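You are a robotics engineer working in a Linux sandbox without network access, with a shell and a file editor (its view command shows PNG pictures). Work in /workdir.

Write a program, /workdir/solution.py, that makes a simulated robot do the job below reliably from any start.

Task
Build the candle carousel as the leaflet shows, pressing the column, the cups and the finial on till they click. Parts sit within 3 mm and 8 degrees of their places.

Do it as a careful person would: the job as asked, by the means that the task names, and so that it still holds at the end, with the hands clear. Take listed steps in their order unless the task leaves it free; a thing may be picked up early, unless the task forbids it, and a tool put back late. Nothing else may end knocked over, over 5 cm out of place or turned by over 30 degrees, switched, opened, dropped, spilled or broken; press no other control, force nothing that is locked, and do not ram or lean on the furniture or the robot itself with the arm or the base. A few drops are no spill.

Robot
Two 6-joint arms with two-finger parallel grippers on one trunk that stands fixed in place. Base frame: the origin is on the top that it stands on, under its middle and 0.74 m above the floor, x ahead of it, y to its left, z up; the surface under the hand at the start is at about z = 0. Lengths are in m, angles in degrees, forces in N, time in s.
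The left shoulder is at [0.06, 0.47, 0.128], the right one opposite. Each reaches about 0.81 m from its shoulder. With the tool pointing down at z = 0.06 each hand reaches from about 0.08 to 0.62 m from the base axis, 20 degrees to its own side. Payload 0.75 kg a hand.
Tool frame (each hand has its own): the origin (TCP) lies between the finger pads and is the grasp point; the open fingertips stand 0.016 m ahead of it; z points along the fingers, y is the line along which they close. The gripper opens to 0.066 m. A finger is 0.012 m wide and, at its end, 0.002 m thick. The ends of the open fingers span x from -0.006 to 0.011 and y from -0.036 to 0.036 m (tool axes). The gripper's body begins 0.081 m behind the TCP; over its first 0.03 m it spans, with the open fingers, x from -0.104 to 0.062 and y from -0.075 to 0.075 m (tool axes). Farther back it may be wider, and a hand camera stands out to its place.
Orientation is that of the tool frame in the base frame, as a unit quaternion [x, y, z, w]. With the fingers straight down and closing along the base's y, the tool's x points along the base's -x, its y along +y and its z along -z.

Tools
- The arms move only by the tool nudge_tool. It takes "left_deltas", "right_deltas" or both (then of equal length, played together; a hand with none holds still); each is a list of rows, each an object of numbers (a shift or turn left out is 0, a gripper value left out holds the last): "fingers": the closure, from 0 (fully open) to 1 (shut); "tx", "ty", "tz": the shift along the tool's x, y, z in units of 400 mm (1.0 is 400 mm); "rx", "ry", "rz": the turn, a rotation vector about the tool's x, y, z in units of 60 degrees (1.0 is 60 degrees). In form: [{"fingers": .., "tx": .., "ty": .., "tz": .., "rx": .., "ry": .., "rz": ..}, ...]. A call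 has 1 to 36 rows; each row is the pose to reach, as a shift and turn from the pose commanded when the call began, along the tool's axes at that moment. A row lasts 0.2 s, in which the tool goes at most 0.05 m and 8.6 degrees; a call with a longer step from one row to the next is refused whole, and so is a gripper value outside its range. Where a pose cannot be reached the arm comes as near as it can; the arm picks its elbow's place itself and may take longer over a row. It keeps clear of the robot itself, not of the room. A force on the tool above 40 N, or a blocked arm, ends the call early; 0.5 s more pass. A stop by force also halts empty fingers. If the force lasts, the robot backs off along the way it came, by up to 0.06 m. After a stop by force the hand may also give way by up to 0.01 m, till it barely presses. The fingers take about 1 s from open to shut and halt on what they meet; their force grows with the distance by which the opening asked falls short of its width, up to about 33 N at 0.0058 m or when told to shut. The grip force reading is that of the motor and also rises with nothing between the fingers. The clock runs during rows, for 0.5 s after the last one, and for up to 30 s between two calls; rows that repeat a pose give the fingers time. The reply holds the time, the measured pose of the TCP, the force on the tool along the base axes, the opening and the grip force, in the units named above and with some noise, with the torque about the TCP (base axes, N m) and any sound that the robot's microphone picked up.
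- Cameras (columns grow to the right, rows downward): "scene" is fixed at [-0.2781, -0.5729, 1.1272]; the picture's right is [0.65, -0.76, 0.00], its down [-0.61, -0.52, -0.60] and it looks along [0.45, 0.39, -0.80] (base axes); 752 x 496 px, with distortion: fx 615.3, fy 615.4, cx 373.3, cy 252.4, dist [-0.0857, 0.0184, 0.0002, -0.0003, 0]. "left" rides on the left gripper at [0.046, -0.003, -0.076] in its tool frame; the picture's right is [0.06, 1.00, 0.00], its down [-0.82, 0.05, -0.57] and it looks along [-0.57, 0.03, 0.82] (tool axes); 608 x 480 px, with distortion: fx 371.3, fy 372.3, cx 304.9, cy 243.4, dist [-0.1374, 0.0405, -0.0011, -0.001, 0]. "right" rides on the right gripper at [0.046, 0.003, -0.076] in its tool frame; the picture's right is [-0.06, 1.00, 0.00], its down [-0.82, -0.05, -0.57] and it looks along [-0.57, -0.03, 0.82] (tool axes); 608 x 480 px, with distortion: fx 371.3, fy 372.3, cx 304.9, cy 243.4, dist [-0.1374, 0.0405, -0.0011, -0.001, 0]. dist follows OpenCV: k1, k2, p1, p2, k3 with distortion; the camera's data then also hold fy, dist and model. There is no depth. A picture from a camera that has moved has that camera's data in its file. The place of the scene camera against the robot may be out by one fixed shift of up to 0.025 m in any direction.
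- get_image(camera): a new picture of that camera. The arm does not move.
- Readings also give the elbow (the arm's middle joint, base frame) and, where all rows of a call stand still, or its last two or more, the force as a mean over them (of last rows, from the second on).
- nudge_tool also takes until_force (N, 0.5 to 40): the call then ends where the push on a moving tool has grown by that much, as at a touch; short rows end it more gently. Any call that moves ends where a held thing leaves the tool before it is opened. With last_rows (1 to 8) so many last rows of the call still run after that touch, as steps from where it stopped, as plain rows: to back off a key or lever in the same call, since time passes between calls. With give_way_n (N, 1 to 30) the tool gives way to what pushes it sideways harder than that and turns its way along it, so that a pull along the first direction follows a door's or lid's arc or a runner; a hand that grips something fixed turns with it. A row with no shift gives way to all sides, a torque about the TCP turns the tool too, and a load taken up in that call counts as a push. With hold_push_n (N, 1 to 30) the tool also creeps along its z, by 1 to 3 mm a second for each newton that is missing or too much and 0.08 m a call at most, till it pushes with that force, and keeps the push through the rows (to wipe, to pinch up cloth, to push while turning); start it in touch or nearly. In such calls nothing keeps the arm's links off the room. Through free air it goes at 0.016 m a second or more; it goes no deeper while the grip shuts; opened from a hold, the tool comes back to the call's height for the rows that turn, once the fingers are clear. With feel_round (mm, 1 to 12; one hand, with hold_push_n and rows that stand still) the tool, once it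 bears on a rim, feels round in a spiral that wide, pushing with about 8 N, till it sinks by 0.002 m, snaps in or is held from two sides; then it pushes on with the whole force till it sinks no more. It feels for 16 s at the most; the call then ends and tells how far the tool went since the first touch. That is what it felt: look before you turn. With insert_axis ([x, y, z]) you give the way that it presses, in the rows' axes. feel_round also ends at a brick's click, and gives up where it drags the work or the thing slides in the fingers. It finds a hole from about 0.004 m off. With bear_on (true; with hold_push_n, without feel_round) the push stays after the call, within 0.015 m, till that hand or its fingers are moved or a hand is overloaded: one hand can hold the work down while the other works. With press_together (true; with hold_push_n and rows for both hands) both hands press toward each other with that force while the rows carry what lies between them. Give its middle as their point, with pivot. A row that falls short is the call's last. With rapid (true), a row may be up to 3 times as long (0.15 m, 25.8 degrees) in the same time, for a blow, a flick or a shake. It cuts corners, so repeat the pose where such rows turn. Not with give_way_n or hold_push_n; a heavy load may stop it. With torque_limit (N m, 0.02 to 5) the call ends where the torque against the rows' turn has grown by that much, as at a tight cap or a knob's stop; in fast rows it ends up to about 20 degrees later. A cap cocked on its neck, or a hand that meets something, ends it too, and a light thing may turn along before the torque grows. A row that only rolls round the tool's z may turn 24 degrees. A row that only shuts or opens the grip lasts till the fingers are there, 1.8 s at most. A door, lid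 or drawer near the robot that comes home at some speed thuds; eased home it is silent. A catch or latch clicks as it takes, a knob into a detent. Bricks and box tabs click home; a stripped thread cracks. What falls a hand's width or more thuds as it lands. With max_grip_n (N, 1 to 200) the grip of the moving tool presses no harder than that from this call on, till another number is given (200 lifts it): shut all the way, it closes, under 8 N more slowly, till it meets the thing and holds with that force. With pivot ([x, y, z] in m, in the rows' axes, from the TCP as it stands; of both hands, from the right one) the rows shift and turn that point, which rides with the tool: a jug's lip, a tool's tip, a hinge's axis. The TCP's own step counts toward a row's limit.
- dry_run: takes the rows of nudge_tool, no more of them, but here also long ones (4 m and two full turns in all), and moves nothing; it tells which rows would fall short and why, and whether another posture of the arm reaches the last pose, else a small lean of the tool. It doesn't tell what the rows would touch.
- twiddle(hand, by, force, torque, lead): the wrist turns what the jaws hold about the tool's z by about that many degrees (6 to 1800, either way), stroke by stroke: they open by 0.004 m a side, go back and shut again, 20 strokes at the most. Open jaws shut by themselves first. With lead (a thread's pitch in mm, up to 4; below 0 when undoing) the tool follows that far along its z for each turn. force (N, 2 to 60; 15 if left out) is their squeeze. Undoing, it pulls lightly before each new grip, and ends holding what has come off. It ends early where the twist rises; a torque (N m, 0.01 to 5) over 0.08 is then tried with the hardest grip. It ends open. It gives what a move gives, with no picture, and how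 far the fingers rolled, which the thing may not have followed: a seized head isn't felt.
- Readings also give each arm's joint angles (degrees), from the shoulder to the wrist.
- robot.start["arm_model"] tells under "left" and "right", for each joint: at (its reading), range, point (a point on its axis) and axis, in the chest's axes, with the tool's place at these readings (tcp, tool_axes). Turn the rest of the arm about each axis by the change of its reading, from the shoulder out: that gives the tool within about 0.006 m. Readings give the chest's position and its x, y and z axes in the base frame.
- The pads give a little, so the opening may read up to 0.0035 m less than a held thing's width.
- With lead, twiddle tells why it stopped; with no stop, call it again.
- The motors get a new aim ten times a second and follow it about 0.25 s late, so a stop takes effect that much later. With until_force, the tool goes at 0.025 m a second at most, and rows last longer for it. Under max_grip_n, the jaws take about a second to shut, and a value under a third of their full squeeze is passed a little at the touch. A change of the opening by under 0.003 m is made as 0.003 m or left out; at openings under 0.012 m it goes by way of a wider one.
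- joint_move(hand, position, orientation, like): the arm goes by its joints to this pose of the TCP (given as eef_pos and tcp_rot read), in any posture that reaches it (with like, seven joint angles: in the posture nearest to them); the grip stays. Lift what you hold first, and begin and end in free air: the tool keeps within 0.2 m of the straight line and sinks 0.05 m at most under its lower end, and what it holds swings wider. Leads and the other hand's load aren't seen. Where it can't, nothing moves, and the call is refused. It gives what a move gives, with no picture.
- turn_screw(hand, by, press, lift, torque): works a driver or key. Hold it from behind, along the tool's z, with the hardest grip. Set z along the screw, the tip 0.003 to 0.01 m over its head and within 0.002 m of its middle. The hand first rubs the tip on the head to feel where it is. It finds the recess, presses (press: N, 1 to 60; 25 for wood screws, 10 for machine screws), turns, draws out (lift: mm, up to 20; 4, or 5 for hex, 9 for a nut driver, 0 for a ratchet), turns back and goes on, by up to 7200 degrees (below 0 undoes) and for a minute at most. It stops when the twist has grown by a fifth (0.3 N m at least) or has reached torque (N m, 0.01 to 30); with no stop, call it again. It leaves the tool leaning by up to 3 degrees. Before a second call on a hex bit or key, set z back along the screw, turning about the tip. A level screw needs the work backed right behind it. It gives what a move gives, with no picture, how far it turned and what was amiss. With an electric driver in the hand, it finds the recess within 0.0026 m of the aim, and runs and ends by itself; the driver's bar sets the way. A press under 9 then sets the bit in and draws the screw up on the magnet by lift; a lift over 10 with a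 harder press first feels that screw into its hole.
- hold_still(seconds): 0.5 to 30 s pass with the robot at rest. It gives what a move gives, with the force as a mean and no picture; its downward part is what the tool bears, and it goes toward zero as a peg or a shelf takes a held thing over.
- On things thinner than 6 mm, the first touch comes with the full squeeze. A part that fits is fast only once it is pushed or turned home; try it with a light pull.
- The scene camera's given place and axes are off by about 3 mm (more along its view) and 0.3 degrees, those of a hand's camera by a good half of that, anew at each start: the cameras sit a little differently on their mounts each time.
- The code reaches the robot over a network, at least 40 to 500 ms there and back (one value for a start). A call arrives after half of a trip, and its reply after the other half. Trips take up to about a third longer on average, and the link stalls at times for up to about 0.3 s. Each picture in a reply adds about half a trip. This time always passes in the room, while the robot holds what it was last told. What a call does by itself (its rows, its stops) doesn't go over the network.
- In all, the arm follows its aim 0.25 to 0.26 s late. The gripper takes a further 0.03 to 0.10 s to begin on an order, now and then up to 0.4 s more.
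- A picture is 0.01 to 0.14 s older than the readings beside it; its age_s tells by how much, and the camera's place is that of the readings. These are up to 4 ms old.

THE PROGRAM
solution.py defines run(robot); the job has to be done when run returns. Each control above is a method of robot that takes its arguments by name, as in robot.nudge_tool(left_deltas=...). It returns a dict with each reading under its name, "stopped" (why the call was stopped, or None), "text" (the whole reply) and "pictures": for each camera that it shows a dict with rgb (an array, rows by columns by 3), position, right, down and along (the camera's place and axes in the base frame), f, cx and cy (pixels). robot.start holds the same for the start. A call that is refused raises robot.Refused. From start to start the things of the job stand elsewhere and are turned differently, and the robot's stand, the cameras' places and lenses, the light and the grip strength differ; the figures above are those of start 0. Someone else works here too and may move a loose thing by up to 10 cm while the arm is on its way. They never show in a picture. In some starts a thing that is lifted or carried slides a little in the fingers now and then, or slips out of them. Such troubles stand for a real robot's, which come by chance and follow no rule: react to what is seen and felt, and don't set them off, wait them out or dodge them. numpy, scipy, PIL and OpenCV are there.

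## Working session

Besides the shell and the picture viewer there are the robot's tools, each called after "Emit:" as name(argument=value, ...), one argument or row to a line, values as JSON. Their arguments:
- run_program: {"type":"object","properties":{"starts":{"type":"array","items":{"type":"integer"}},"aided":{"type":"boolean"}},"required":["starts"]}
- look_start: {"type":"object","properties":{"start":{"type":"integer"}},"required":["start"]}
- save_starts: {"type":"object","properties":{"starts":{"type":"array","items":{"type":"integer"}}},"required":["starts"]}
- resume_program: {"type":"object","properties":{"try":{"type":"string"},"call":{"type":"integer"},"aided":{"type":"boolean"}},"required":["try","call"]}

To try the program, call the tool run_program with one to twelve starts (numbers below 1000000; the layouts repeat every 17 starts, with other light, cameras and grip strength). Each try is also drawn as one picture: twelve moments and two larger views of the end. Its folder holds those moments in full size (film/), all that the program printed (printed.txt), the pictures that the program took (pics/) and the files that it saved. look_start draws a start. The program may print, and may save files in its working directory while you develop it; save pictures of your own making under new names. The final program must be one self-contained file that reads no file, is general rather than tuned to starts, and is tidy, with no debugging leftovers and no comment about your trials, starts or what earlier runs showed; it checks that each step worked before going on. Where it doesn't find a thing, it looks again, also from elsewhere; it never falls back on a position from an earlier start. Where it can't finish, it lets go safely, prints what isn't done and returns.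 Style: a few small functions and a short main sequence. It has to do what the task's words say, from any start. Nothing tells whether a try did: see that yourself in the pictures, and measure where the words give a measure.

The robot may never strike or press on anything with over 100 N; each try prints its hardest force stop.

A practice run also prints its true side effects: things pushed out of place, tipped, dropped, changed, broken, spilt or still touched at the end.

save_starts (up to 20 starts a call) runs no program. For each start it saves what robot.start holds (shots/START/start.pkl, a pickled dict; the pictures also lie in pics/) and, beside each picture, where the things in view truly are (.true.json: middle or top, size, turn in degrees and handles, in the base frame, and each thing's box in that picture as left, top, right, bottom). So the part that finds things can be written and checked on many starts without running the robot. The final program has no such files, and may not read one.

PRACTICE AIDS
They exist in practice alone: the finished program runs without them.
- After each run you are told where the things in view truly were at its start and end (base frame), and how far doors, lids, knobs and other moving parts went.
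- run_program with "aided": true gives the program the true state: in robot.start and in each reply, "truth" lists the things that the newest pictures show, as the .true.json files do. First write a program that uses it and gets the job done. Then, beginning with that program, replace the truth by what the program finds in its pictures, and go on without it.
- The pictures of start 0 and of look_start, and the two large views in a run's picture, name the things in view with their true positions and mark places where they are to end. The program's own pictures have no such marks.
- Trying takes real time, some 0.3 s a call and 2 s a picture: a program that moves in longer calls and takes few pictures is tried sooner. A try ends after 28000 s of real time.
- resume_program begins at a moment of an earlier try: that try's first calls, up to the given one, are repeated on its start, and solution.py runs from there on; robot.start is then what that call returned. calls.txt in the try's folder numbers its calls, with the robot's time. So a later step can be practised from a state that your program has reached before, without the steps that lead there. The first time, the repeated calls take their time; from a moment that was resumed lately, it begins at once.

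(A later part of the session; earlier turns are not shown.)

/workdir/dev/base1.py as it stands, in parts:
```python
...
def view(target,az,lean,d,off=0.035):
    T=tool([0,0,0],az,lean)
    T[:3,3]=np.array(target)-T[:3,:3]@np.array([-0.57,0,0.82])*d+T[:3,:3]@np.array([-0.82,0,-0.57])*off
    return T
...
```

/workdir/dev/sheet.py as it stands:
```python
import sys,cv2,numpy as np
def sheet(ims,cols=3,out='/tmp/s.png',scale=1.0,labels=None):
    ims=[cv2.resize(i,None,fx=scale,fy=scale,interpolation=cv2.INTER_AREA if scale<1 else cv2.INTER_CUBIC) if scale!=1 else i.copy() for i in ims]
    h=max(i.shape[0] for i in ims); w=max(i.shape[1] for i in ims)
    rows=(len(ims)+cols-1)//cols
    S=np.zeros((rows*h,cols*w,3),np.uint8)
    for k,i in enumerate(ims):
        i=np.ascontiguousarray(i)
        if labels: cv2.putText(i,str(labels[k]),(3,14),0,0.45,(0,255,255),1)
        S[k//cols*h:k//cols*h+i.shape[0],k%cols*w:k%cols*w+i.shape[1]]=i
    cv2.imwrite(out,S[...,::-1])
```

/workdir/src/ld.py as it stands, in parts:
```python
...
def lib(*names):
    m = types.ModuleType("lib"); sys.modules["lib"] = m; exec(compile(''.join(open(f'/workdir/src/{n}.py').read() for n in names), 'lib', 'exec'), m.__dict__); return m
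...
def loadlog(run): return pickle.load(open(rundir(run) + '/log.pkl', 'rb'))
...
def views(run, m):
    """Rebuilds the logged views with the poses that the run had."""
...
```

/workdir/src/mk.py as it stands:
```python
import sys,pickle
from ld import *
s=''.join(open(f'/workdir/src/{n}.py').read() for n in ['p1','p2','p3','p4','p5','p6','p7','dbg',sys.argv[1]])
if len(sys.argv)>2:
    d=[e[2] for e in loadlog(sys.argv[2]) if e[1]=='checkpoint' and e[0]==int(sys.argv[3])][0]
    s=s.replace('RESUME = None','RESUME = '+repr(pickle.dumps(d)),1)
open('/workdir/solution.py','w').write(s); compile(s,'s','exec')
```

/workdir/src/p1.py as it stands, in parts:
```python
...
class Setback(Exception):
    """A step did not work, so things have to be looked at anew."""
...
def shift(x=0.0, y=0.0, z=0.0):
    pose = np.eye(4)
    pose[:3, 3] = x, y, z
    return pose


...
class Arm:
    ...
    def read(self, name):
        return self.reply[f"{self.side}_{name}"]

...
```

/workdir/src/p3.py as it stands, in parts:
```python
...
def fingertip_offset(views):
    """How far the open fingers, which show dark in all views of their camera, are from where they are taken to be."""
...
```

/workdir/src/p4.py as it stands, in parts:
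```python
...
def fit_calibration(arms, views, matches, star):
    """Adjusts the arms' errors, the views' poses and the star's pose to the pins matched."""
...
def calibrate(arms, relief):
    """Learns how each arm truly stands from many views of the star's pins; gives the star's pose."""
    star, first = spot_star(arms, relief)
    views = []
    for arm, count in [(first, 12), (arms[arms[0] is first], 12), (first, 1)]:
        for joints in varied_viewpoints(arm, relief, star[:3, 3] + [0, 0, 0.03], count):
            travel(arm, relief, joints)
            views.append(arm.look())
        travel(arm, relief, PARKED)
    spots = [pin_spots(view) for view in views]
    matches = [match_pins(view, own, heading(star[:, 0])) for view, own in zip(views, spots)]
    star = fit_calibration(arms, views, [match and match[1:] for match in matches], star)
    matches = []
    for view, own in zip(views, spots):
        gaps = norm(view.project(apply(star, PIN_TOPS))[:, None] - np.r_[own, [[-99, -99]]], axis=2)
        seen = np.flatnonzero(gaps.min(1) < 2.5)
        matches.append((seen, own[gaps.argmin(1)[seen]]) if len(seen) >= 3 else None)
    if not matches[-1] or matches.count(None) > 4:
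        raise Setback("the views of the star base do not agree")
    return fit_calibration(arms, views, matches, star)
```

```bash
cd /workdir/src; cat p5.py
```

```text
# ------------------------------------------------------------ the workshop

STOCK = {COLUMN: 1, CUP: 5, CANDLE: 5, HUB: 1, VANE: 6, FINIAL: 1}
BOARD_EDGES, LEAFLET = (-0.122, 0.2), 0.213     # along x from the star's place on the board


class Part:
    """A part or the seat for one; with a host, it moves along with that."""

    def __init__(self, kind, offset, host=None):
        self.kind, self.offset, self.host = kind, offset, host

    @property
    def pose(self):
        return self.host.pose @ self.offset if self.host else self.offset

    @pose.setter
    def pose(self, pose):
        self.offset = inv(self.host.pose) @ pose if self.host else pose

    def middle(self):
        return apply(self.pose, [self.kind.middle])[0]

    def pieces(self):
        return placed(self.pose, self.kind.pieces + self.kind.bright)

    def skin(self):
        return apply(self.pose, self.kind.skin)

    def floor(self):
        return min(BOARD, self.skin()[:, 2].min())

    def rides_on(self, other):
        return self is other or (self.host is not None and self.host.rides_on(other))


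def leaflet_steps(star):
    """The seats on the star base, step by step."""
    column = Part(COLUMN, shift(z=0.022), star)
    cups = [Part(CUP, shift(*top[:2], 0.022), star) for top in PIN_TOPS[1:]]
    hub = Part(HUB, shift(z=0.152), column)
    return [[column], cups, [Part(CANDLE, shift(z=0.0135), cup) for cup in cups], [hub],
            [Part(VANE, hole, hub) for hole in HUB_HOLES], [Part(FINIAL, shift(z=0.034), hub)]]


def loose_part(kind, pose):
    """A part at this pose; a round one is turned so that its y axis is level."""
    return Part(kind, pose if kind.period else shift(*pose[:3, 3]) @ turn("z", heading(pose[:, 2])) @ turn("y", tilt(pose)))


def racks_under(parts):
    """The racks that hold the rows of standing candles and vanes."""
    standing = [part for part in parts if part.kind in (CANDLE, VANE) and tilt(part.pose) < 20]
    racks = []
    for one, other in itertools.combinations(standing, 2):
        along = (other.pose - one.pose)[:2, 3]
        if one.kind is other.kind and norm(along) < 0.07:
            corners = box((-24, norm(along) / MM + 24), (-24, 24), (0, 40))
            racks.append(apply(shift(*one.pose[:2, 3]) @ turn("z", heading(along)), corners))
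    return racks


class Workshop:
    """The two arms and all that is known of the things on the table."""

    def __init__(self, robot):
        self.arms, self.busy = [Arm(robot, "left"), Arm(robot, "right")], None
        self.star = Part(STAR, np.eye(4))
        self.steps = leaflet_steps(self.star)
        self.loose, self.built, self.racks = [], [], []
        self.kit = np.array([0.26, 0])      # where the star stood at first
        self.trouble_spot, self.stumbles, self.dice = None, 0, np.random.default_rng(0)

    def pieces(self, without=()):
        return self.racks + [piece for part in self.loose + self.built if part not in without for piece in part.pieces()]

    def relief(self, without=(), floor=BOARD):
        return Relief(self.pieces(without), floor, self.kit[0] + LEAFLET)

    def lookout(self):
        """A relief that leaves room for things which are not known, or not where they were."""
        towers = [ring(0.05, part.skin()[:, 2].max(), 12) + [*part.middle()[:2], 0] for part in self.built]
        return Relief(towers + self.pieces(), 0.11, self.kit[0] + LEAFLET)

    def use(self, arm):
        """Parks the other arm, so that only one at a time is over the work."""
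        if self.busy not in (arm, None):
            travel(self.busy, self.relief(), PARKED)
        self.busy = arm

    def look(self, point, skip=0, side=None):
        """Takes a picture of a point with an empty hand, by preference the one on that side."""
        arm = min(self.arms, key=lambda arm: (arm.load is not None, arm.sign * (side or point[1])))
        self.use(arm)
        return look_at(arm, self.lookout(), point, 0.3, skip)

    def missing(self, kind):
        return STOCK[kind] - sum(part.kind is kind for part in self.loose + self.built + [
            arm.load for arm in self.arms if arm.load])

    def free(self, seats):
        return [seat for seat in seats if seat not in self.built]


def search_spots(shop):
    """Points to look at and from which side, those round the place of the last trouble first."""
    spots = [np.array([x, shop.kit[1] + y, 0.03]) for y in (0.07, 0.2, 0.33, -0.07, -0.2, -0.33, -0.44)
             for x in shop.kit[0] + np.array([-0.09, 0.11])]
    if shop.trouble_spot is not None:
        near = np.r_[shop.trouble_spot[:2], 0.03]
        yield from [(near, 0), (near, 3)]
        spots.sort(key=lambda spot: norm(spot - near))
    for skip, spot in itertools.product(range(3), spots):
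        yield spot + [0.02 * skip, 0.04 * (skip % 2), 0], skip


def search(shop):
    """Looks over the table, from other sides if need be, till no part is missing."""
    views, found, known = [], {kind: [] for kind in STOCK if shop.missing(kind)}, list(shop.loose)
    for spot, skip in search_spots(shop):
        if len(views) != 1 and not any(shop.missing(kind) for kind in found):
            return
        with contextlib.suppress(Setback):
            views.append(shop.look(spot, skip))
            for piece in [piece for part in known + shop.built[1:] for piece in part.pieces()]:
                views[-1].hide(piece)
            shop.loose = list(known)
            for kind in found:
                found[kind] += sightings(views[-1], kind, kind.rests)
                for floor in (0.009, 0.035) if skip or shop.trouble_spot is not None else ():
                    found[kind] += sightings(views[-1], kind, kind.tumbles, floor)
                for part in [loose_part(kind, pose) for pose in confirmed(views, kind, found[kind])]:
                    if shop.missing(kind) and part.middle()[0] < shop.kit[0] + LEAFLET + 0.02 and all(
                            norm(part.middle() - other.middle()) > 0.02 for other in shop.loose + shop.built[1:]):
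                        shop.loose.append(part)
            say("search", spot, skip, [kind.name for kind in found if shop.missing(kind)], [show(p.pose) for p in shop.loose[len(known):]] if known else "")


# ------------------------------------------------------------ choosing moves

@dataclass
class Handling:
    """How a kind of part is taken and fitted."""
    holds: tuple        # millimetres along its axis where the pads take it, and ahead of the tool's origin
    width: float        # its thickness there
    leans: tuple        # angles between the fingers and its axis at which it can be fitted, the best first
    entry: float        # how far it sinks from the first touch to its seat
    press: float        # the hardest push that it gets, in newtons
    clicks: bool = False


LEANS = (0, -15, 15, -30, 30, -45, 45, -60, 60)
HANDLING = {
    COLUMN: Handling(((80, 10), (92, 10), (105, 10), (68, 10)), 0.018, (-60, -52, -68, -45, -76, -85), 0.014, 31, True),
    CUP: Handling(((24, 9), (5, 10)), 0.0206, LEANS[:7], 0.008, 31, True),
    CANDLE: Handling(((50, 8), (50, 15)), 0.014, LEANS, 0.0155, 6),
    HUB: Handling(((28, 9),), 0.018, LEANS[:7], 0.028, 8),
    VANE: Handling(((19.5, 11), (19, 15)), 0.011, LEANS, 0.016, 8),
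    FINIAL: Handling(((18.5, 10),), 0.022, LEANS + (-52, 52, -68, 68), 0.008, 31, True),
}
PAD, CAMERA = np.array([0.0028, 0, 0.011]), np.array([0.046, 0, -0.076])    # in the tool frame
SLACK, STAND_OFF, LIFT = 0.014, 0.055, 0.04
HANDY, UNFIT = 4, 100       # costs below which a move is made at once, and of a grip in which no part can be fitted


def fingers_fit(kind, tool):
    points = apply(tool, np.concatenate(both_fingers(skin([FINGER], 2 * MM), HANDLING[kind].width + 3 * MM)))
    hulls = [ConvexHull(piece).equations for piece in kind.pieces]
    return all((points @ hull[:, :3].T + hull[:, 3]).max(1).min() > 0 for hull in hulls)


@functools.cache
def grips(kind):
    """Tool poses in a part's frame, by hold and lean, then by turns that look the same, then by the others.

    Their ranks are worse where the camera looks along the part's axis or a vane's blade hides its peg."""
    how, tools, ranks = HANDLING[kind], [], []
    spins = np.arange(0, 360, 90 if kind is VANE else 15).reshape(int(360 / (kind.period or 15)), -1)
    for (number, (height, depth)), lean in itertools.product(enumerate(how.holds), {*how.leans, *range(-165, 181, 15)}):
        tools.append(shift(z=height * MM) @ pointing_down(spins, lean) @ shift(-PAD[0], 0, -depth * MM))
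        x, y, z = apply(tools[-1][0], [CAMERA])[:, 0].T
        blind = np.clip(1.5 - np.hypot(x, y) / abs(z) / 0.25, 0, 1)
        rank = 0.15 * number + (0.1 * how.leans.index(lean) if lean in how.leans else UNFIT)
        rank += 3 * np.maximum(blind, x > 0.01) if kind is VANE else 0.7 * blind
        ranks.append(np.where([fingers_fit(kind, tool) for tool in tools[-1][0]], rank, np.inf))
    usable = np.isfinite(ranks).any(1)
    return np.array(tools)[usable], np.array(ranks)[usable]


def awkwardness(arm, relief, kind, tools):
    """What it costs to take or leave a part with each of these tool poses; infinite if it cannot be done."""
    shape, tools, opening = tools.shape[:-2], tools.reshape(-1, 4, 4), HANDLING[kind].width + SLACK
    joints = arm.solve(tools)
    usable, room = abs(tools[:, 2, 1]) < 0.35, np.full(joints.shape, np.inf)
    for poses in (tools, tools @ shift(z=-0.02), tools @ shift(z=-STAND_OFF), shift(z=LIFT) @ tools):
        angles = arm.solve(poses)
        usable[usable] = relief.admits(arm, angles[usable], opening, TIGHT)
        usable &= abs(angles - joints).max(1) < 40
        room = np.fmin(room, np.minimum(angles - JOINT_RANGE[0], JOINT_RANGE[1] - angles))
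    costs = (np.maximum(0, 1 - room / [10, 10, 18, 60, 20, 15]) ** 2).sum(1) + 6 * abs(tools[:, 2, 1])
    for margin in (4 * MM, 8 * MM):
        costs[usable] += 0.5 * ~relief.admits(arm, arm.solve(shift(z=margin) @ tools[usable]), opening, margin)
    return np.where(usable, costs, np.inf).reshape(shape)


def grip_costs(shop, part):
    """The awkwardness of every grip on a part, for both arms; after setbacks, chance makes for other grips."""
    relief, tools = shop.relief([part], part.floor()), part.pose @ grips(part.kind)[0]
    costs = np.array([awkwardness(arm, relief, part.kind, tools) for arm in shop.arms])
    return costs + 0.6 * max(shop.stumbles - 1, 0) * shop.dice.random(costs.shape)


def best_move(kind, taking, leaving, fitting=True):
    """The cost, arm number and grip of the handiest way to bring a part from one place to another."""
    tools, ranks = grips(kind)
    ranks = np.where(np.isfinite(ranks) & (not fitting), 0, np.where(ranks < UNFIT, ranks, np.inf))
    costs = taking + (leaving.min(2) + ranks)[:, :, None]
    best = np.unravel_index(costs.argmin(), costs.shape)
    return costs[best], best[0], tools[best[1:]]


def resting_places(shop, kind):
    """Free places on the board where a part could be laid down, in random order."""
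    relief = shop.relief(floor=0)
    for x, y, yaw in shop.dice.uniform([BOARD_EDGES[0], -0.3, 0], [BOARD_EDGES[1], 0.3, 360], (1200, 3)):
        rest = kind.tumbles[shop.dice.integers(len(kind.tumbles))]
        place = loose_part(kind, shift(*shop.kit + [x, y], BOARD) @ at_rest(kind, rest, yaw))
        span = place.skin()[:, 0] - shop.kit[0]
        if (BOARD_EDGES[0] + 0.02 < span.min() and span.max() < BOARD_EDGES[1] - 0.02
                and relief.under(place.skin(), 2 * ROOMY).max() < 0.005):
            yield place


def detour(shop, later, part, seat, to_beat):
    """The best move of a part to a place from which it can go on to its seat, or at least lies more upright.

    later is the workshop as it will be when the part goes on. Gives the place, the arm's number and the grip."""
    kind, taking, leaving, options = part.kind, grip_costs(shop, part), grip_costs(later, seat), []
    places = [Part(kind, other.offset, other.host) for other in shop.free(sum(shop.steps, []))
              if other.kind is kind is CANDLE and other is not seat]
    for place in itertools.chain(places, resting_places(later, kind) if np.isfinite(taking).any() else ()):
        first, *move = best_move(kind, taking, grip_costs(shop, place), place.host is not None)
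        if np.isfinite(first):
            second = best_move(kind, grip_costs(later, place), leaving)[0]
            if tilt(place.pose) < tilt(part.pose) - 25:
                second = min(second, 20 + tilt(place.pose) / 10)
            options.append((first + second + 3 * norm(place.middle() - part.middle()) + (not place.host), place, *move))
        if sum(option[0] < 20 for option in options) > 11:
            break
    cost, *move = min(options, key=lambda option: option[0], default=[np.inf])
    say("detour", cost, to_beat, len(options))
    return move if cost < to_beat else None


def next_move(shop, seats):
    """Picks a loose part, where it goes, the arm's number and the grip; the hardest move comes first."""
    kind = seats[0].kind
    parts = [part for part in shop.loose if part.kind is kind]
    if not parts:
        raise Setback(f"no {kind.name} is to be seen")
    taking, leaving = [grip_costs(shop, part) for part in parts], [grip_costs(shop, seat) for seat in seats]
    moves = [[best_move(kind, one, other) for other in leaving] for one in taking]
    costs = np.minimum([[move[0] for move in row] for row in moves], UNFIT)
    pairs = zip(*linear_sum_assignment(costs))
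    for p, s in sorted(pairs, key=lambda pair: (kind is VANE and costs[pair] > HANDY, -costs[pair])):
        if move := costs[p, s] > HANDY and detour(shop, shop, parts[p], seats[s], costs[p, s] + 1):
            return parts[p], *move
        if costs[p, s] < UNFIT:
            return parts[p], seats[s], *moves[p][s][1:]
    raise Setback(f"no hand can bring a {kind.name} to its seat")


def finial_moves(shop):
    """A move that brings the finial to a handier place, if the fan or the leaflet would be in the way later."""
    *steps, vanes, (seat,) = shop.steps
    later = copy.copy(shop)
    later.built = [shop.star] + sum(steps, vanes) + [Part(VANE, turn("z", 30) @ vane.offset, vane.host) for vane in vanes]
    for part in [part for part in shop.loose if part.kind is FINIAL]:
        cost = best_move(FINIAL, grip_costs(later, part), grip_costs(later, seat))[0]
        if move := cost > HANDY and detour(shop, later, part, seat, min(cost + 1, 20)):
            yield part, *move


def fan_turn(shop, seats):
    """By how much the hub has to be turned for a vane to go in handily."""
    hub, costs = seats[0].host, {}
    taking = [grip_costs(shop, part) for part in shop.loose if part.kind is VANE]
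    offset = hub.offset
    for angle in sorted(range(-165, 181, 15), key=abs) if taking else ():
        hub.offset = offset @ turn("z", angle)
        leaving = np.min([grip_costs(shop, seat) for seat in seats], axis=0)
        costs[angle] = min(best_move(VANE, one, leaving)[0] for one in taking) + abs(angle) / 60 + bool(angle)
        if costs[0] < HANDY:
            break
    hub.offset = offset
    return min(costs, key=costs.get, default=0)
```

```bash
cd /workdir/src; cat p6.py p7.py; cat ld.py dr.py
```

```text
# --------------------------------------------------------- looking closely

NEAR_REACHES = (16, 10, 6, 4, 3, 2, 2)          # how far edges are sought in close views, pixels, round by round
HOST_SPREAD = {STAR: (3, 3, 1, 0.1, 0.1, 2), CUP: (0.7, 0.7, 0.3, 0.5, 0.5, 0),
               COLUMN: (0.5, 0.5, 0.5, 1, 1, 0), HUB: (1.5, 1.5, 1.5, 2, 2, 10)}


def open_wide(arm, relief):
    """Opens the fingers as far as there is room, for a better view."""
    for opening in (0.066, 0.054, 0.044):
        if relief.admits(arm, arm.joints(), opening, 3 * TIGHT)[0]:
            return arm.set_opening(opening)


def refit(shop, part, views):
    """Updates a loose part's pose from close by; it counts as missing if the last picture lacks it."""
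    screens = shop.pieces([part])
    pose, _, _ = fit_pose(views, part.kind, part.pose, FAMILIAR, NEAR_REACHES, screens)
    _, share, shown = fit_pose(views[-1:], part.kind, pose, FAMILIAR, (3, 2), screens)
    say("refit", part.kind.name, f"{share:.2f} {shown:.2f}", (pose - part.pose)[:3, 3] / MM, show(pose), draw=(views[-1], part.kind, pose))
    if share < 0.55:
        shop.loose.remove(part)
        raise Setback(f"a {part.kind.name} is not where it was")
    part.pose = loose_part(part.kind, pose).pose


def refit_host(shop, host, views):
    """Updates the pose of a built part together with all that rides on it."""
    group = [part for part in shop.built if part.rides_on(host)]
    frame, fits = host.pose, []
    for swing in sorted(range(-180, 180, 12), key=abs) if host.kind is HUB else (0,):
        start = frame @ turn("z", swing) @ inv(frame)
        change, share, shown = fit_outlines(views, [(part.kind, start @ part.pose) for part in group], frame,
                                            HOST_SPREAD[host.kind], NEAR_REACHES[1:], shop.pieces(group), 3)
        fits.append((share - abs(swing) / 2000, shown, change @ start @ host.pose))
        if share > 0.72:
            break
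    share, shown, pose = max(fits, key=lambda fit: fit[0])
    say("host", host.kind.name, f"{share:.2f} {shown:.2f}", (pose - host.pose)[:3, 3] / MM, show(pose), len(fits), draw=(views[-1], host.kind, pose))
    if share < 0.45 and shown > 0.05:
        raise Setback(f"the {host.kind.name} is not where it was")
    host.pose = pose


def squared(kind, held):
    """The pose in the hand that a part takes when the pads close on it."""
    axis = held[:3, 2]
    swing = np.cross(axis, axis * [1, 0, 1] / norm(axis[::2]))
    centre = apply(held, apply(inv(held), [PAD]) * [0, 0, 1])[0]
    held = shift(*centre * [1, 0, 1]) @ motion(np.r_[0, 0, 0, np.degrees(swing)]) @ shift(*-centre) @ held
    return held @ turn("z", wrap(heading(held[1, :2]), 90)) if kind is VANE else held


def has_load(arm):
    return arm.read("opening") > HANDLING[arm.load.kind].width - 6 * MM


def check_hold(arm):
    """Measures how the load lies in the hand; gives the picture with the load masked."""
    kind = arm.load.kind
    if not has_load(arm):
        raise Setback(f"the {kind.name} is not in the hand")
    view, fits, held = arm.look(), [], squared(kind, arm.load.pose)
    tool = view.pose @ inv(arm.lens())
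    frame = tool @ shift(*PAD) @ turn("y", np.degrees(np.arctan2(held[0, 2], held[2, 2])))
    for slide, swing in itertools.product((0, -5 * MM, 5 * MM, -10 * MM), (0, 12, -12, 25, -25)):
        pose = frame @ shift(z=slide) @ turn("y", swing) @ inv(frame) @ tool @ held
        spread = (1.5, 0.2, 1.5, 0.7, 3, 1 if kind.period else 0)
        change, share, shown = fit_outlines([view], [(kind, pose)], frame, spread, NEAR_REACHES)
        fits.append((share - 0.12 * bool(fits), change @ pose))
        if fits[-1][0] > 0.75:
            break
    share, pose = max(fits, key=lambda fit: fit[0])
    say("hold", kind.name, f"{share:.2f} {shown:.2f} {len(fits)} open {arm.read('opening')}", (inv(tool) @ pose - held)[:3, 3] / MM, rotation_vector(inv(tool) @ pose @ inv(held)), draw=(view, kind, pose))
    arm.load.pose = inv(tool) @ pose
    for piece in placed(pose, kind.pieces):
        view.hide(piece)
    return view


def examine(shop, seat, views):
    """Notes whether a part sits in this seat, lies there amiss or is not there."""
    screens = shop.pieces([seat])
    pose, share, shown = fit_pose(views, seat.kind, seat.pose, FAMILIAR, NEAR_REACHES, screens)
    off = inv(seat.pose) @ pose
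    say("examine", seat.kind.name, f"{share:.2f} {shown:.2f}", off[:3, 3] / MM, f"{tilt(off):.1f}", draw=(views[-1], seat.kind, pose))
    there = share > (0.4 if seat in shop.built else 0.62)
    amiss = norm(off[:3, 3]) > 4.5 * MM or tilt(off) > 10 or HANDLING[seat.kind].clicks
    if shown > 0.2 and seat in shop.built and (not there or (amiss and share > 0.62)):
        shop.built.remove(seat)
    if shown > 0.2 and there and shop.missing(seat.kind) and seat not in shop.built:
        shop.loose.append(loose_part(seat.kind, pose)) if amiss else shop.built.append(seat)


# ------------------------------------------------------- taking and fitting

HUB_TIPPING, CAPTURE = 2.5, 1.5 * MM            # how far the hub tips under a push, and a peg may be off its hole


def nearest_grip(part, tool, grip):
    """The tool pose for a grip, turned about a round part's axis to lie nearest to the given one."""
    tools = part.pose @ turn("z", np.arange(0, 360, part.kind.period or 1)) @ grip
    return tools[norm(rotation_vector(inv(tool) @ tools), axis=1).argmin()]


def close_in(arm, tool):
    arm.settle(tool @ shift(z=-0.017), within=1.5 * MM)
    arm.glide(tool @ shift(z=-0.003), 0.25)
    arm.settle(tool, within=0.8 * MM)


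def take(shop, arm, part, grip):
    """Picks a loose part up."""
    tool = part.pose @ grip
    travel(arm, shop.relief(), arm.solve(tool @ shift(z=-STAND_OFF)))
    open_wide(arm, shop.relief([part], part.floor()))
    views = [arm.look()]
    refit(shop, part, views)
    arm.set_opening(HANDLING[part.kind].width + SLACK)
    arm.glide(nearest_grip(part, tool, grip) @ shift(z=-0.022))
    refit(shop, part, views + [arm.look()])
    tool = nearest_grip(part, tool, grip)
    close_in(arm, tool)
    say("grasp err", (inv(tool) @ arm.tool())[:3, 3] / MM, arm.read("wrist_force"), arm.joints())
    shop.loose.remove(part)
    arm.load, arm.clicked = Part(part.kind, squared(part.kind, inv(arm.tool()) @ part.pose)), False
    arm.set_opening(0)
    arm.glide(shift(z=LIFT) @ tool, 0.25)


def let_go(arm):
    width, arm.load = HANDLING[arm.load.kind].width, None
    arm.set_opening(width + SLACK)
    arm.glide(arm.tool() @ shift(z=-STAND_OFF), 0.3)


def best_place(shop, arm, places):
    """The first of these places that the arm can bring its load to, with the handiest turn about its axis."""
    spins = turn("z", np.arange(0, 360, arm.load.kind.period or 5))
    for place in places:
        costs = awkwardness(arm, shop.relief(floor=place.floor()), place.kind, place.pose @ spins @ inv(arm.load.pose))
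        if np.isfinite(costs.min()):
            return place, spins[costs.argmin()]
    raise Setback(f"the {arm.load.kind.name} cannot be set down as it is held")


def spy_on_host(shop, arm, seat, tool, view):
    """Moves to where the camera sees the seat and its host past the fingers and the load."""
    steps = shop.dice.uniform([-70, -90, -90, 0, -35, 0], [20, 90, 20, 0, 15, 0], (600, 6)) * shop.dice.random((600, 1))
    tools = np.array([tool @ motion(step * [MM, MM, MM, 1, 1, 1]) for step in steps])
    rim = apply(seat.pose, np.r_[ring(0.016, 0, 12), ring(0.004, HANDLING[seat.kind].entry, 12)])
    host, relief, joints, merit = seat.host.skin()[::5], shop.relief(), arm.solve(tools), -norm(steps, axis=1) / 400
    for index, camera in enumerate(tools @ arm.lens()):
        view.pose = camera
        merit[index] += 0.7 * view.shows(view.project(rim)).mean() + view.shows(view.project(host)).mean()
    merit[~relief.admits(arm, joints, arm.read("opening"), ROOMY, arm.load.skin())] = -np.inf
    if np.isinf(merit.max()):
        raise Setback(f"the seat of the {seat.kind.name} cannot be looked at")
    travel(arm, relief, joints[merit.argmax()])


def sink(arm, how, tip, goal):
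    """Lowers a point of the tool to the goal, steering while it is free and pressing where it is held up.

    Tells whether it went home, and where it first touched."""
    def gap():
        return apply(arm.tool(), [tip])[0] - goal

    plunge, height = arm.plunger(tip), gap()[2]
    depth, aside, force, touch, waits = 0, np.zeros(2), 0, None, 4
    while not arm.clicked and arm.read("wrist_force")[2] < how.press + 3 and gap()[2] > -9 * MM:
        held_up = depth - (height - gap()[2]) > 4.5 * MM
        if touch is None and (held_up or gap()[2] < how.entry - MM):
            touch = gap()[:2]
        if touch is None:
            aside -= 0.7 * gap()[:2]
        if held_up:
            force += how.press / 7
        elif touch is None and waits and gap()[2] < how.entry + 5 * MM and norm(gap()[:2]) > 0.7 * MM:
            waits -= 1
        else:
            depth += 2.5 * MM
        half_way = 1.5 * MM < gap()[2] < how.entry - 5.5 * MM
        if force > how.press * (1.5 if how.clicks else 1 if half_way else 0.35):
            break
        plunge(depth, aside, force)
        say(f"  down {depth / MM:.1f} {force:.0f}", gap() / MM, arm.read("wrist_force"))
    home = arm.clicked if how.clicks else -9 * MM < gap()[2] < 2.5 * MM
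    return home, gap()[:2] if touch is None else touch


def entry_pose(seat):
    """The pose in which a part is pushed into its seat; the hub tips toward a vane that bears on it."""
    if seat.kind is not VANE:
        return seat.pose
    return shift(*seat.pose[:3, 3]) @ turn("z", heading(seat.pose[:, 0])) @ turn("y", HUB_TIPPING)


def insert(shop, arm, seat, spin):
    """Tries spot after spot round the seat, the likeliest first, till the load goes in."""
    def caught(spot):
        return np.exp(-(norm(spots - spot, axis=1) / CAPTURE) ** 4)

    how, foot = HANDLING[seat.kind], np.array([0, 0, seat.kind.corners[:, 2].min()])
    spots = np.mgrid[-4:4.1:0.5, -4:4.1:0.5].reshape(2, -1).T * MM
    odds = np.exp(-norm(spots, axis=1) / MM)
    for _ in range(3 if how.clicks else 6):
        arm.glide(shift(z=how.entry + 12 * MM) @ entry_pose(seat) @ spin @ inv(arm.load.pose), 0.25)
        view = check_hold(arm)
        if seat.host.kind is HUB:
            refit_host(shop, seat.host, [view])
        spot = max(spots, key=lambda spot: caught(spot) @ odds)
        pose, tip = entry_pose(seat) @ spin, apply(arm.load.pose, [foot])[0]
        goal = apply(seat.pose, [foot + [0, 0, how.entry]])[0] + [*spot, -how.entry]
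        hover = shift(*goal + [0, 0, how.entry + 10 * MM] - apply(pose, [foot])[0]) @ pose
        arm.settle(hover @ inv(arm.load.pose), tip, MM)
        say("hover", spot / MM, (apply(arm.tool(), [tip])[0] - goal) / MM, arm.joints())
        home, touch = sink(arm, how, tip, goal)
        say("touch", seat.kind.name, home, touch / MM, arm.read("wrist_force")[2])
        arm.relax()
        if home:
            return
        odds *= 1 - 0.85 * caught(spot + touch)
    raise Setback(f"the {seat.kind.name} does not go into its seat")


def fit(shop, arm, seat, spin, view):
    """Carries the load to a seat, puts it in, lets go and looks whether it sits there."""
    spy_on_host(shop, arm, seat, shift(z=LIFT) @ seat.pose @ spin @ inv(arm.load.pose), view)
    views = [check_hold(arm)]
    if seat.host.kind in (CUP, COLUMN):
        refit_host(shop, shop.star, views)
    refit_host(shop, seat.host, views)
    travel(arm, shop.relief(), arm.reach(shift(z=LIFT) @ seat.pose @ spin @ inv(arm.load.pose)))
    insert(shop, arm, seat, spin)
    shop.built.append(seat)
    let_go(arm)
    open_wide(arm, shop.relief())
    views = [arm.look()]
    if seat.kind in (HUB, VANE):
        refit_host(shop, seat if seat.kind is HUB else seat.host, views)
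    if not arm.clicked:
        examine(shop, seat, views)
    if seat not in shop.built:
        raise Setback(f"the {seat.kind.name} did not stay in its seat")


def lay_down(shop, arm, place, spin):
    """Sets the load down on the board and notes how it lies."""
    tool = place.pose @ spin @ inv(arm.load.pose)
    travel(arm, shop.relief(), arm.reach(shift(z=LIFT) @ tool))
    arm.glide(shift(z=12 * MM) @ tool, 0.25)
    check_hold(arm)
    sink(arm, Handling((), 0, (), 0, 3), arm.load.middle(), place.middle())
    arm.relax()
    let_go(arm)
    shop.loose.append(place)
    open_wide(arm, shop.relief())
    refit(shop, place, [arm.look()])


def deliver(shop, arm, places):
    """Brings the load to the first of these places that it can go to, or else to any free place."""
    view = check_hold(arm)
    place, spin = best_place(shop, arm, itertools.chain(places, resting_places(shop, arm.load.kind)))
    say("to", show(place.pose), bool(place.host))
    fit(shop, arm, place, spin, view) if place.host else lay_down(shop, arm, place, spin)


def move(shop, part, place, number, grip):
    arm = shop.arms[number]
    say("MOVE", part.kind.name, arm.side, "from", show(part.pose), "to", show(place.pose), bool(place.host), "lean", round(np.degrees(np.arctan2(-grip[2, 0], -grip[2, 2]))))
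    shop.use(arm)
    take(shop, arm, part, grip)
    deliver(shop, arm, [place])


def turn_fan(shop, hub, angle):
    """Turns the hub, by sixty degrees at the most, with a vane that lies loosely between the fingers."""
    axis, options = shift(*hub.pose[:3, 3]), []
    arc = axis @ turn("z", np.linspace(0, np.clip(angle, -60, 60), 7)) @ inv(axis)
    astride = grips(VANE)[0][:, 0, ::2][grips(VANE)[1][:, ::2] < UNFIT]
    for vane, arm in itertools.product([part for part in shop.built if part.host is hub], shop.arms):
        tools = arc[:, None] @ vane.pose @ astride
        joints, relief = arm.solve(tools), shop.relief([part for part in shop.built if part.host is hub])
        costs = awkwardness(arm, shop.relief([vane]), VANE, tools[0]) + awkwardness(arm, relief, VANE, tools[-1])
        costs[~(in_range(joints).all(0) & (abs(np.diff(joints, axis=0)).max((0, 2)) < 25))] = np.inf
        options.append((costs.min(), arm, vane, astride[costs.argmin()]))
    cost, arm, vane, grip = min(options, key=lambda option: option[0], default=[np.inf] * 4)
    if np.isinf(cost):
        raise Setback("no hand can turn the hub")
    say("TURN", angle, cost, arm.side, show(vane.pose))
    shop.use(arm)
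    travel(arm, shop.relief(), arm.solve(vane.pose @ grip @ shift(z=-STAND_OFF)))
    open_wide(arm, shop.relief())
    refit_host(shop, hub, [arm.look()])
    arm.set_opening(0.022)
    arm.glide(vane.pose @ grip @ shift(z=-0.022))
    close_in(arm, vane.pose @ grip)
    arm.follow(arm.reach(arc[1:] @ vane.pose @ grip), 0.25, rest=1)
    hub.pose = arc[-1] @ hub.pose
    arm.glide(arm.tool() @ shift(z=-STAND_OFF), 0.3)
    open_wide(arm, shop.relief())
    refit_host(shop, hub, [arm.look()])


# ------------------------------------------------------------------ the job

PATIENCE = 8        # setbacks in a row after which the work is given up


def prepare(shop):
    """Calibrates the arms and finds the star base and the parts."""
    high = shop.lookout()
    for arm in shop.arms:
        travel(arm, high, PARKED)
    shop.star.pose = calibrate(shop.arms, high)
    shop.built, shop.kit, shop.trouble_spot = [shop.star], shop.star.pose[:2, 3], None
    search(shop)
    shop.racks = racks_under(shop.loose)
    say(show(shop.star.pose), {kind.name: shop.missing(kind) for kind in STOCK}, [arm.jaws[:3, 3] / MM for arm in shop.arms])


def back_off(shop, arm):
    """Takes the arm out of the work; it keeps its load unless that is lost or has clicked home."""
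    shop.trouble_spot = arm.tool()[:3, 3]
    if arm.load:
        arm.set_opening(0)
        if arm.clicked and HANDLING[arm.load.kind].clicks:
            seats = [seat for seat in shop.free(sum(shop.steps, [])) if seat.kind is arm.load.kind]
            shop.built.append(min(seats, key=lambda seat: norm(seat.middle() - shop.trouble_spot)))
            let_go(arm)
        elif not has_load(arm):
            arm.load = None
    if not shop.relief().admits(arm, arm.joints(), arm.read("opening"), ROOMY, arm.load and arm.load.skin())[0]:
        with contextlib.suppress(Setback):
            arm.glide(shift(z=LIFT) @ arm.tool() if arm.load else arm.tool() @ shift(z=-0.03), 0.25)
    travel(arm, shop.relief(), PARKED)
    if not arm.load:
        arm.set_opening(0.066)


def find_star(shop, views):
    """Measures the star base where it was, or else where it has been moved to."""
    with contextlib.suppress(Setback):
        return refit_host(shop, shop.star, views)
    found = [sighting for view in views for sighting in sightings(view, STAR, STAR.rests, BOARD)]
    for pose in confirmed(views, STAR, found):
        yaw = heading(shop.star.pose[:, 0])
        shop.star.pose = shift(*pose[:2, 3], BOARD) @ turn("z", yaw + wrap(heading(pose[:, 0]) - yaw, 72))
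        return refit_host(shop, shop.star, views)
    raise Setback("the star base is not to be seen")


def inspect(shop):
    """Looks at the carousel from both sides and notes what sits on it."""
    top = max(part.skin()[:, 2].max() for part in shop.built)
    point = np.r_[shop.star.pose[:2, 3], max(0.04, top - 0.1)]
    sides = (1, -1) if shop.busy is shop.arms[0] else (-1, 1)
    views = [shop.look(point + [0, 0.02 * side, 0], 2 * shop.stumbles + (side < 0), side) for side in sides]
    find_star(shop, views)
    for seats in shop.steps:
        for seat in seats:
            if seat.kind is HUB and seat in shop.built:
                with contextlib.suppress(Setback):
                    refit_host(shop, seat, views)
            bare = not any(part.host is seat for part in shop.built)
            if bare and not (seat in shop.built and HANDLING[seat.kind].clicks):
                examine(shop, seat, views)
        if shop.free(seats):
            break


def advance(shop, seats):
    """Makes the next move toward filling these seats."""
    for arm in shop.arms:
        if arm.load:
            shop.use(arm)
            return deliver(shop, arm, [seat for seat in seats if seat.kind is arm.load.kind and shop.stumbles % 3])
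    if seats[0].kind is VANE and (angle := fan_turn(shop, seats)):
        return turn_fan(shop, seats[0].host, angle)
    move(shop, *next_move(shop, seats))


def build(shop):
    """Works through the leaflet's steps from where the work stands, and checks the result."""
    for seats in shop.steps:
        if shop.free(seats) and seats[0].kind in (CUP, CANDLE, HUB) and not any(arm.load for arm in shop.arms):
            for early in finial_moves(shop):
                move(shop, *early)
        for _ in range(4 * len(seats) + 4):
            if count := len(shop.free(seats)):
                advance(shop, shop.free(seats))
                shop.stumbles *= len(shop.free(seats)) == count
                checkpoint(shop)
        if shop.free(seats):
            raise Setback(f"the moves do not bring the {seats[0].kind.name} to its seat")
    inspect(shop)
    if shop.free(sum(shop.steps, [])):
        raise Setback("a part has left its seat")


def take_stock(shop):
    """Finds out how things stand, at the start or after a setback."""
    if not shop.built:
        return prepare(shop)
    if shop.busy:
        back_off(shop, shop.busy)
    inspect(shop)
    search(shop)


def finish(shop, troubles):
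    """Sets down what is still held, takes the hands clear and tells what is not done."""
    for arm in shop.arms:
        with contextlib.suppress(*troubles):
            shop.use(arm)
            back_off(shop, arm)
            if arm.load:
                deliver(shop, arm, [])
                back_off(shop, arm)
    undone = [seat.kind.name for seat in shop.free(sum(shop.steps, []))]
    print("Not fitted: " + ", ".join(undone) if undone else "The carousel is built.")


def run(robot):
    shop, troubles = Workshop(robot), (Setback, robot.Refused)
    while shop.stumbles < PATIENCE:
        try:
            take_stock(shop)
            build(shop)
            break
        except troubles as trouble:
            print("Setback:", trouble)
            say("SETBACK", trouble)
            shop.stumbles += 1
    finish(shop, troubles)
import pickle, json, glob, sys, cv2, numpy as np, types
sys.path.insert(0,'/workdir/dev')
from sheet import sheet
np.set_printoptions(precision=2, suppress=True, linewidth=220)
def lib(*names):
    m = types.ModuleType("lib"); sys.modules["lib"] = m; exec(compile(''.join(open(f'/workdir/src/{n}.py').read() for n in names), 'lib', 'exec'), m.__dict__); return m
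def rundir(run): return sorted(glob.glob(f'/workdir/runs/{run}*'))[0]
def loadlog(run): return pickle.load(open(rundir(run) + '/log.pkl', 'rb'))
def picture(run, n, side):
    b = f'{rundir(run)}/pics/{n:03d}_{side}'
    p = json.load(open(b + '.json')); p['rgb'] = cv2.imread(b + '.png')[..., ::-1].copy(); return p
JAWS = {}
for k, x in {('start0','left'):(0.05,0.55,0.04),('start0','right'):(1.46,0,0.58)}.items(): JAWS[k]=np.eye(4); JAWS[k][:3,3]=np.array(x)/1000
def views(run, m):
    """Rebuilds the logged views with the poses that the run had."""
    L = loadlog(run); files = sorted((f for f in glob.glob(rundir(run) + '/pics/*.png') if not f.split('/')[-1].startswith('000')), key=lambda f: int(f.split('/')[-1].split('_')[0]))
    recs = [e for e in L if e[1] == 'view']; files = files[len(files) - len(recs):]
    class Lazy:
        def __len__(s): return len(recs)
        def n(s, n): return s[[e[0] for e in recs].index(n)]
        def info(s): return [(e[0], e[2].get('tag')) for e in recs]
        def __getitem__(s, k):
            n, _, d, _ = recs[k]; f = files[k]
            p = json.load(open(f[:-4] + '.json')); p['rgb'] = cv2.imread(f)[..., ::-1].copy()
            a = m.Arm.__new__(m.Arm); a.side = d['side']; a.sign = -1 if a.side == 'left' else 1
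            a.shoulder = m.shift(0.06, -0.47 * a.sign, 0.128); a.mount = d['mount']; a.errors = d['errors']; a.jaws = d.get('jaws', JAWS.get((run.split('_')[1], a.side), np.eye(4))); a.reply = {a.side + '_opening': d['opening']}
            v = m.View(p, a); v.arm = a; v.n = n; v.d = d; v.picture = p; return v
    return Lazy()
def truths(run):
    seen={}
    for e in loadlog(run):
        if e[1]=='get_image':
            for t in e[3].get('truth') or []: seen[(t['name'],tuple(t['centre']))]=t
    return list(seen.values())
RUNS=['008_start103']+['009_start%d'%s for s in (206,224,242,260,278,296,314,332)]
def overlay(m,v,kind,pose,im=None,col=(0,80,255)):
    im=v.rgb.copy() if im is None else im
    for P in (kind.pieces,kind.bright,kind.dark):
        for u in v.project(m.outline(v,m.placed(pose,P),4)[0]): cv2.circle(im,(int(u[0]*8),int(u[1]*8)),6,col,-1,cv2.LINE_AA,3)
    return im
def zoom(m,v,items,centre,half,out=300):
    uv=v.project(np.array(centre)); r=half/np.linalg.norm(np.array(centre)-v.pose[:3,3])*v.focal; s=out/2/r
    A=np.array([[s,0,out/2-s*uv[0]],[0,s,out/2-s*uv[1]]]); im=cv2.warpAffine(v.rgb,A,(out,out),flags=cv2.INTER_CUBIC)
    for kind,pose in items:
        for P in (kind.pieces,kind.bright,kind.dark):
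            U=v.project(m.outline(v,m.placed(pose,P),max(1.5,6/s))[0])
            for u,ok in zip(U@A[:,:2].T+A[:,2],v.shows(U)):
                if abs(u).max()<5000: cv2.circle(im,(int(u[0]*8),int(u[1]*8)),7,(0,80,255) if ok else (120,120,160),-1,cv2.LINE_AA,3)
    return im
def toframe(m,r):
    import re
    s=[t for t in truths(r) if t['name']=='star base'][0]['centre']; s=np.array([s[0]-.01,s[1],.012])
    l=open(rundir(r)+'/say.txt').readline(); p=np.array(re.search(r'\] \[(.*?)\]',l).group(1).split(),float)/1000; yaw=float(re.search(r'yaw (\S+)',l).group(1))
    return m.shift(*p)@m.turn('z',yaw)@m.shift(*-s)
"""dr.py run n1 n2 ... : zoomed overlays of the fits logged for these pictures (suffix f = full picture)"""
from ld import *
import os
m=lib('p1','p2','p3')
K={k.name:k for k in vars(m).values() if isinstance(k,m.Kind)}
ims=[];run=None
for a in sys.argv[1:]:
    if '_' in a: run=a; L=loadlog(run); V=views(run,m); continue
    full=a.endswith('f'); n=int(a.rstrip('f')); v=V.n(n)
    D=[e[2] for e in L if e[1]=='draw' and e[0]==n]
    if full or not D:
        im=v.rgb.copy()
        for d in D: overlay(m,v,K[d['kind']],d['pose'],im)
        out=[(cv2.resize(im,(410,320),interpolation=cv2.INTER_AREA),'')]
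    else:
        out=[]
        for d in D:
            k=K[d['kind']]; c=m.apply(d['pose'],[k.middle])[0]; half=np.linalg.norm(k.corners-k.middle,axis=1).max()*1.25
            out.append((zoom(m,v,[(k,d['pose'])],c,half,320),d['text']))
    for im,t in out:
        im=np.ascontiguousarray(im); cv2.putText(im,f"{run[-7:]} {n} {t}"[:46],(3,12),0,0.4,(0,255,255),1,cv2.LINE_AA); ims.append(im)
rows=[[]]
for im in ims:
    if sum(i.shape[1] for i in rows[-1])+im.shape[1]>1290: rows.append([])
    rows[-1].append(im)
W=max(sum(i.shape[1] for i in r) for r in rows)
out=np.vstack([np.pad(np.hstack(r),((0,0),(0,W-sum(i.shape[1] for i in r)),(0,0))) for r in rows])
if os.path.exists('/tmp/a.png'): os.remove('/tmp/a.png')
cv2.imwrite('/tmp/a.png',out[...,::-1])
```

```bash
cd /workdir/src; grep -n "fingertip_offset\|jaws" p?.py x?.py t*.py | grep -v "^p1.py" | cut -c1-220; python - <<'E'
from ld import *
L=loadlog('017_start0'); print([e[0] for e in L if e[1]=='checkpoint'])
E
ls ../runs
```

```text
p3.py:89:def fingertip_offset(views):
p7.py:17:    say(show(shop.star.pose), {kind.name: shop.missing(kind) for kind in STOCK}, [arm.jaws[:3, 3] / MM for arm in shop.arms])
t20.py:8:            d=W[e[0]]; tool=d['pose']@inv(m.motion(d['errors'][18:])@d['mount'])@d.get('jaws',np.eye(4)); h=inv(tool)@e[2]['pose']
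[639, 689, 733, 778, 819]
002_start0
003_start1
003_start2
004_start0
005_start1
006_start1
007_start1
008_start103
009_start206
009_start224
009_start242
009_start260
009_start278
009_start296
009_start314
009_start332
010_start0
010_start1
010_start2
010_start3
011_start2
012_start2
012_start3
013_start0
014_start0
015_start0
016_start0
017_start0
```

```bash
cd /workdir/src; python - <<'E'
s=open('p4.py').read()
old='''        raise Setback("the views of the star base do not agree")
    return fit_calibration(arms, views, matches, star)'''
new='''        raise Setback("the views of the star base do not agree")
    star = fit_calibration(arms, views, matches, star)
    for arm in arms:
        arm.jaws = arm.jaws @ shift(*fingertip_offset([view for view in views if view.arm is arm]))
    return star'''
assert old in s
open('p4.py','w').write(s.replace(old,new))
E
cat > t23.py <<'E'
from ld import *
m=lib('p1','p2','p3')
for r in ['010_start0','010_start1','010_start2','010_start3']:
    V=views(r,m); vs=[V[k] for k in range(26)]; last={}
    for k in range(27,len(V)): 
        pass
    L=[e for e in loadlog(r) if e[1]=='view']
    for side in ('left','right'):
        own=[v for v in vs if v.arm.side==side]
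        err=[e[2]['errors'] for e in L if e[2]['side']==side][-1]
        for v in own: v.arm.errors=err; v.arm.jaws=np.eye(4)
        print(r,side,len(own),m.fingertip_offset(own)*1000)
E
OMP_NUM_THREADS=1 python t23.py; python mk.py x3 017_start0 819
```

```text
010_start0 left 14 [0.07 0.56 0.08]
010_start0 right 12 [1.55 0.   0.51]
010_start1 left 14 [ 0.32 -0.87 -0.57]
010_start1 right 12 [-1.25  0.39 -1.1 ]
010_start2 left 14 [ 0.84 -0.58 -1.44]
010_start2 right 12 [-0.79 -1.03 -0.19]
010_start3 left 13 [ 0.74 -0.9  -0.6 ]
010_start3 right 13 [-1.27 -1.5   0.68]
```

Emit:
resume_program(
  try="017_start0",
  call=819,
)

```text
start 0: the program ran to its end; ended at 1542 s after 170 calls; force stops 0; side effects: carousel vane is still touched; picture: runs/018_start0/film.png
truly, at the start (base frame, m): star base middle [0.337, -0.042, 0.03], turned -90.0 degrees; carousel candle middle [0.303, 0.321, 0.059], turned -90.0 degrees; carousel candle middle [0.303, 0.277, 0.059], turned -90.0 degrees; carousel candle middle [0.303, 0.233, 0.059], turned -90.0 degrees; carousel candle middle [0.303, 0.189, 0.059], turned -90.0 degrees; carousel candle middle [0.303, 0.145, 0.059], turned -90.0 degrees; fan hub middle [0.468, -0.177, 0.033], turned -90.0 degrees; fan vane middle [0.443, 0.32, 0.041], turned 0.0 degrees; fan vane middle [0.443, 0.258, 0.041], turned 0.0 degrees; fan vane middle [0.443, 0.196, 0.041], turned 0.0 degrees; fan vane middle [0.443, -0.28, 0.041], turned 0.0 degrees; fan vane middle [0.443, -0.342, 0.041], turned 0.0 degrees; fan vane middle [0.443, -0.404, 0.041], turned 0.0 degrees; centre column middle [0.394, 0.115, 0.027], turned -168.0 degrees; candle cup middle [0.166, -0.192, 0.015], turned 157.0 degrees; candle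 cup middle [0.371, -0.212, 0.027], turned 55.0 degrees
truly, at the end (base frame, m): star base middle [0.336, -0.042, 0.03], turned -90.0 degrees; carousel candle middle [0.354, 0.039, 0.086], turned -24.0 degrees; carousel candle middle [0.259, 0.009, 0.086], turned 18.0 degrees; carousel candle middle [0.259, -0.09, 0.086], turned -30.0 degrees; carousel candle middle [0.411, -0.042, 0.086], turned 156.0 degrees; carousel candle middle [0.352, -0.121, 0.086], turned -50.0 degrees; fan hub middle [0.327, -0.041, 0.207], turned -127.0 degrees; fan vane middle [0.356, -0.106, 0.208], turned -67.0 degrees; fan vane middle [0.284, -0.098, 0.206], turned -127.0 degrees; fan vane middle [0.235, 0.508, 0.235], turned 90.0 degrees; fan vane middle [0.257, -0.033, 0.203], turned 173.0 degrees; fan vane middle [0.299, 0.024, 0.203], turned 113.0 degrees; fan vane middle [0.37, 0.016, 0.206], turned 53.0 degrees; centre column middle [0.327, -0.042, 0.124], turned 40.0 degrees; candle cup middle [0.354, 0.038, 0.049], turned -126.0 degrees; candle cup middle [0.353, -0.122, 0.049], turned 37.0 degrees
Setback: the left arm does not reach that far
Setback: the star base is not to be seen
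Setback: the vane cannot be set down as it is held
Setback: the vane cannot be set down as it is held
Setback: the vane cannot be set down as it is held
Setback: the vane cannot be set down as it is held
Setback: the vane cannot be set down as it is held
Setback: the vane cannot be set down as it is held
Not fitted: vane, finial
```

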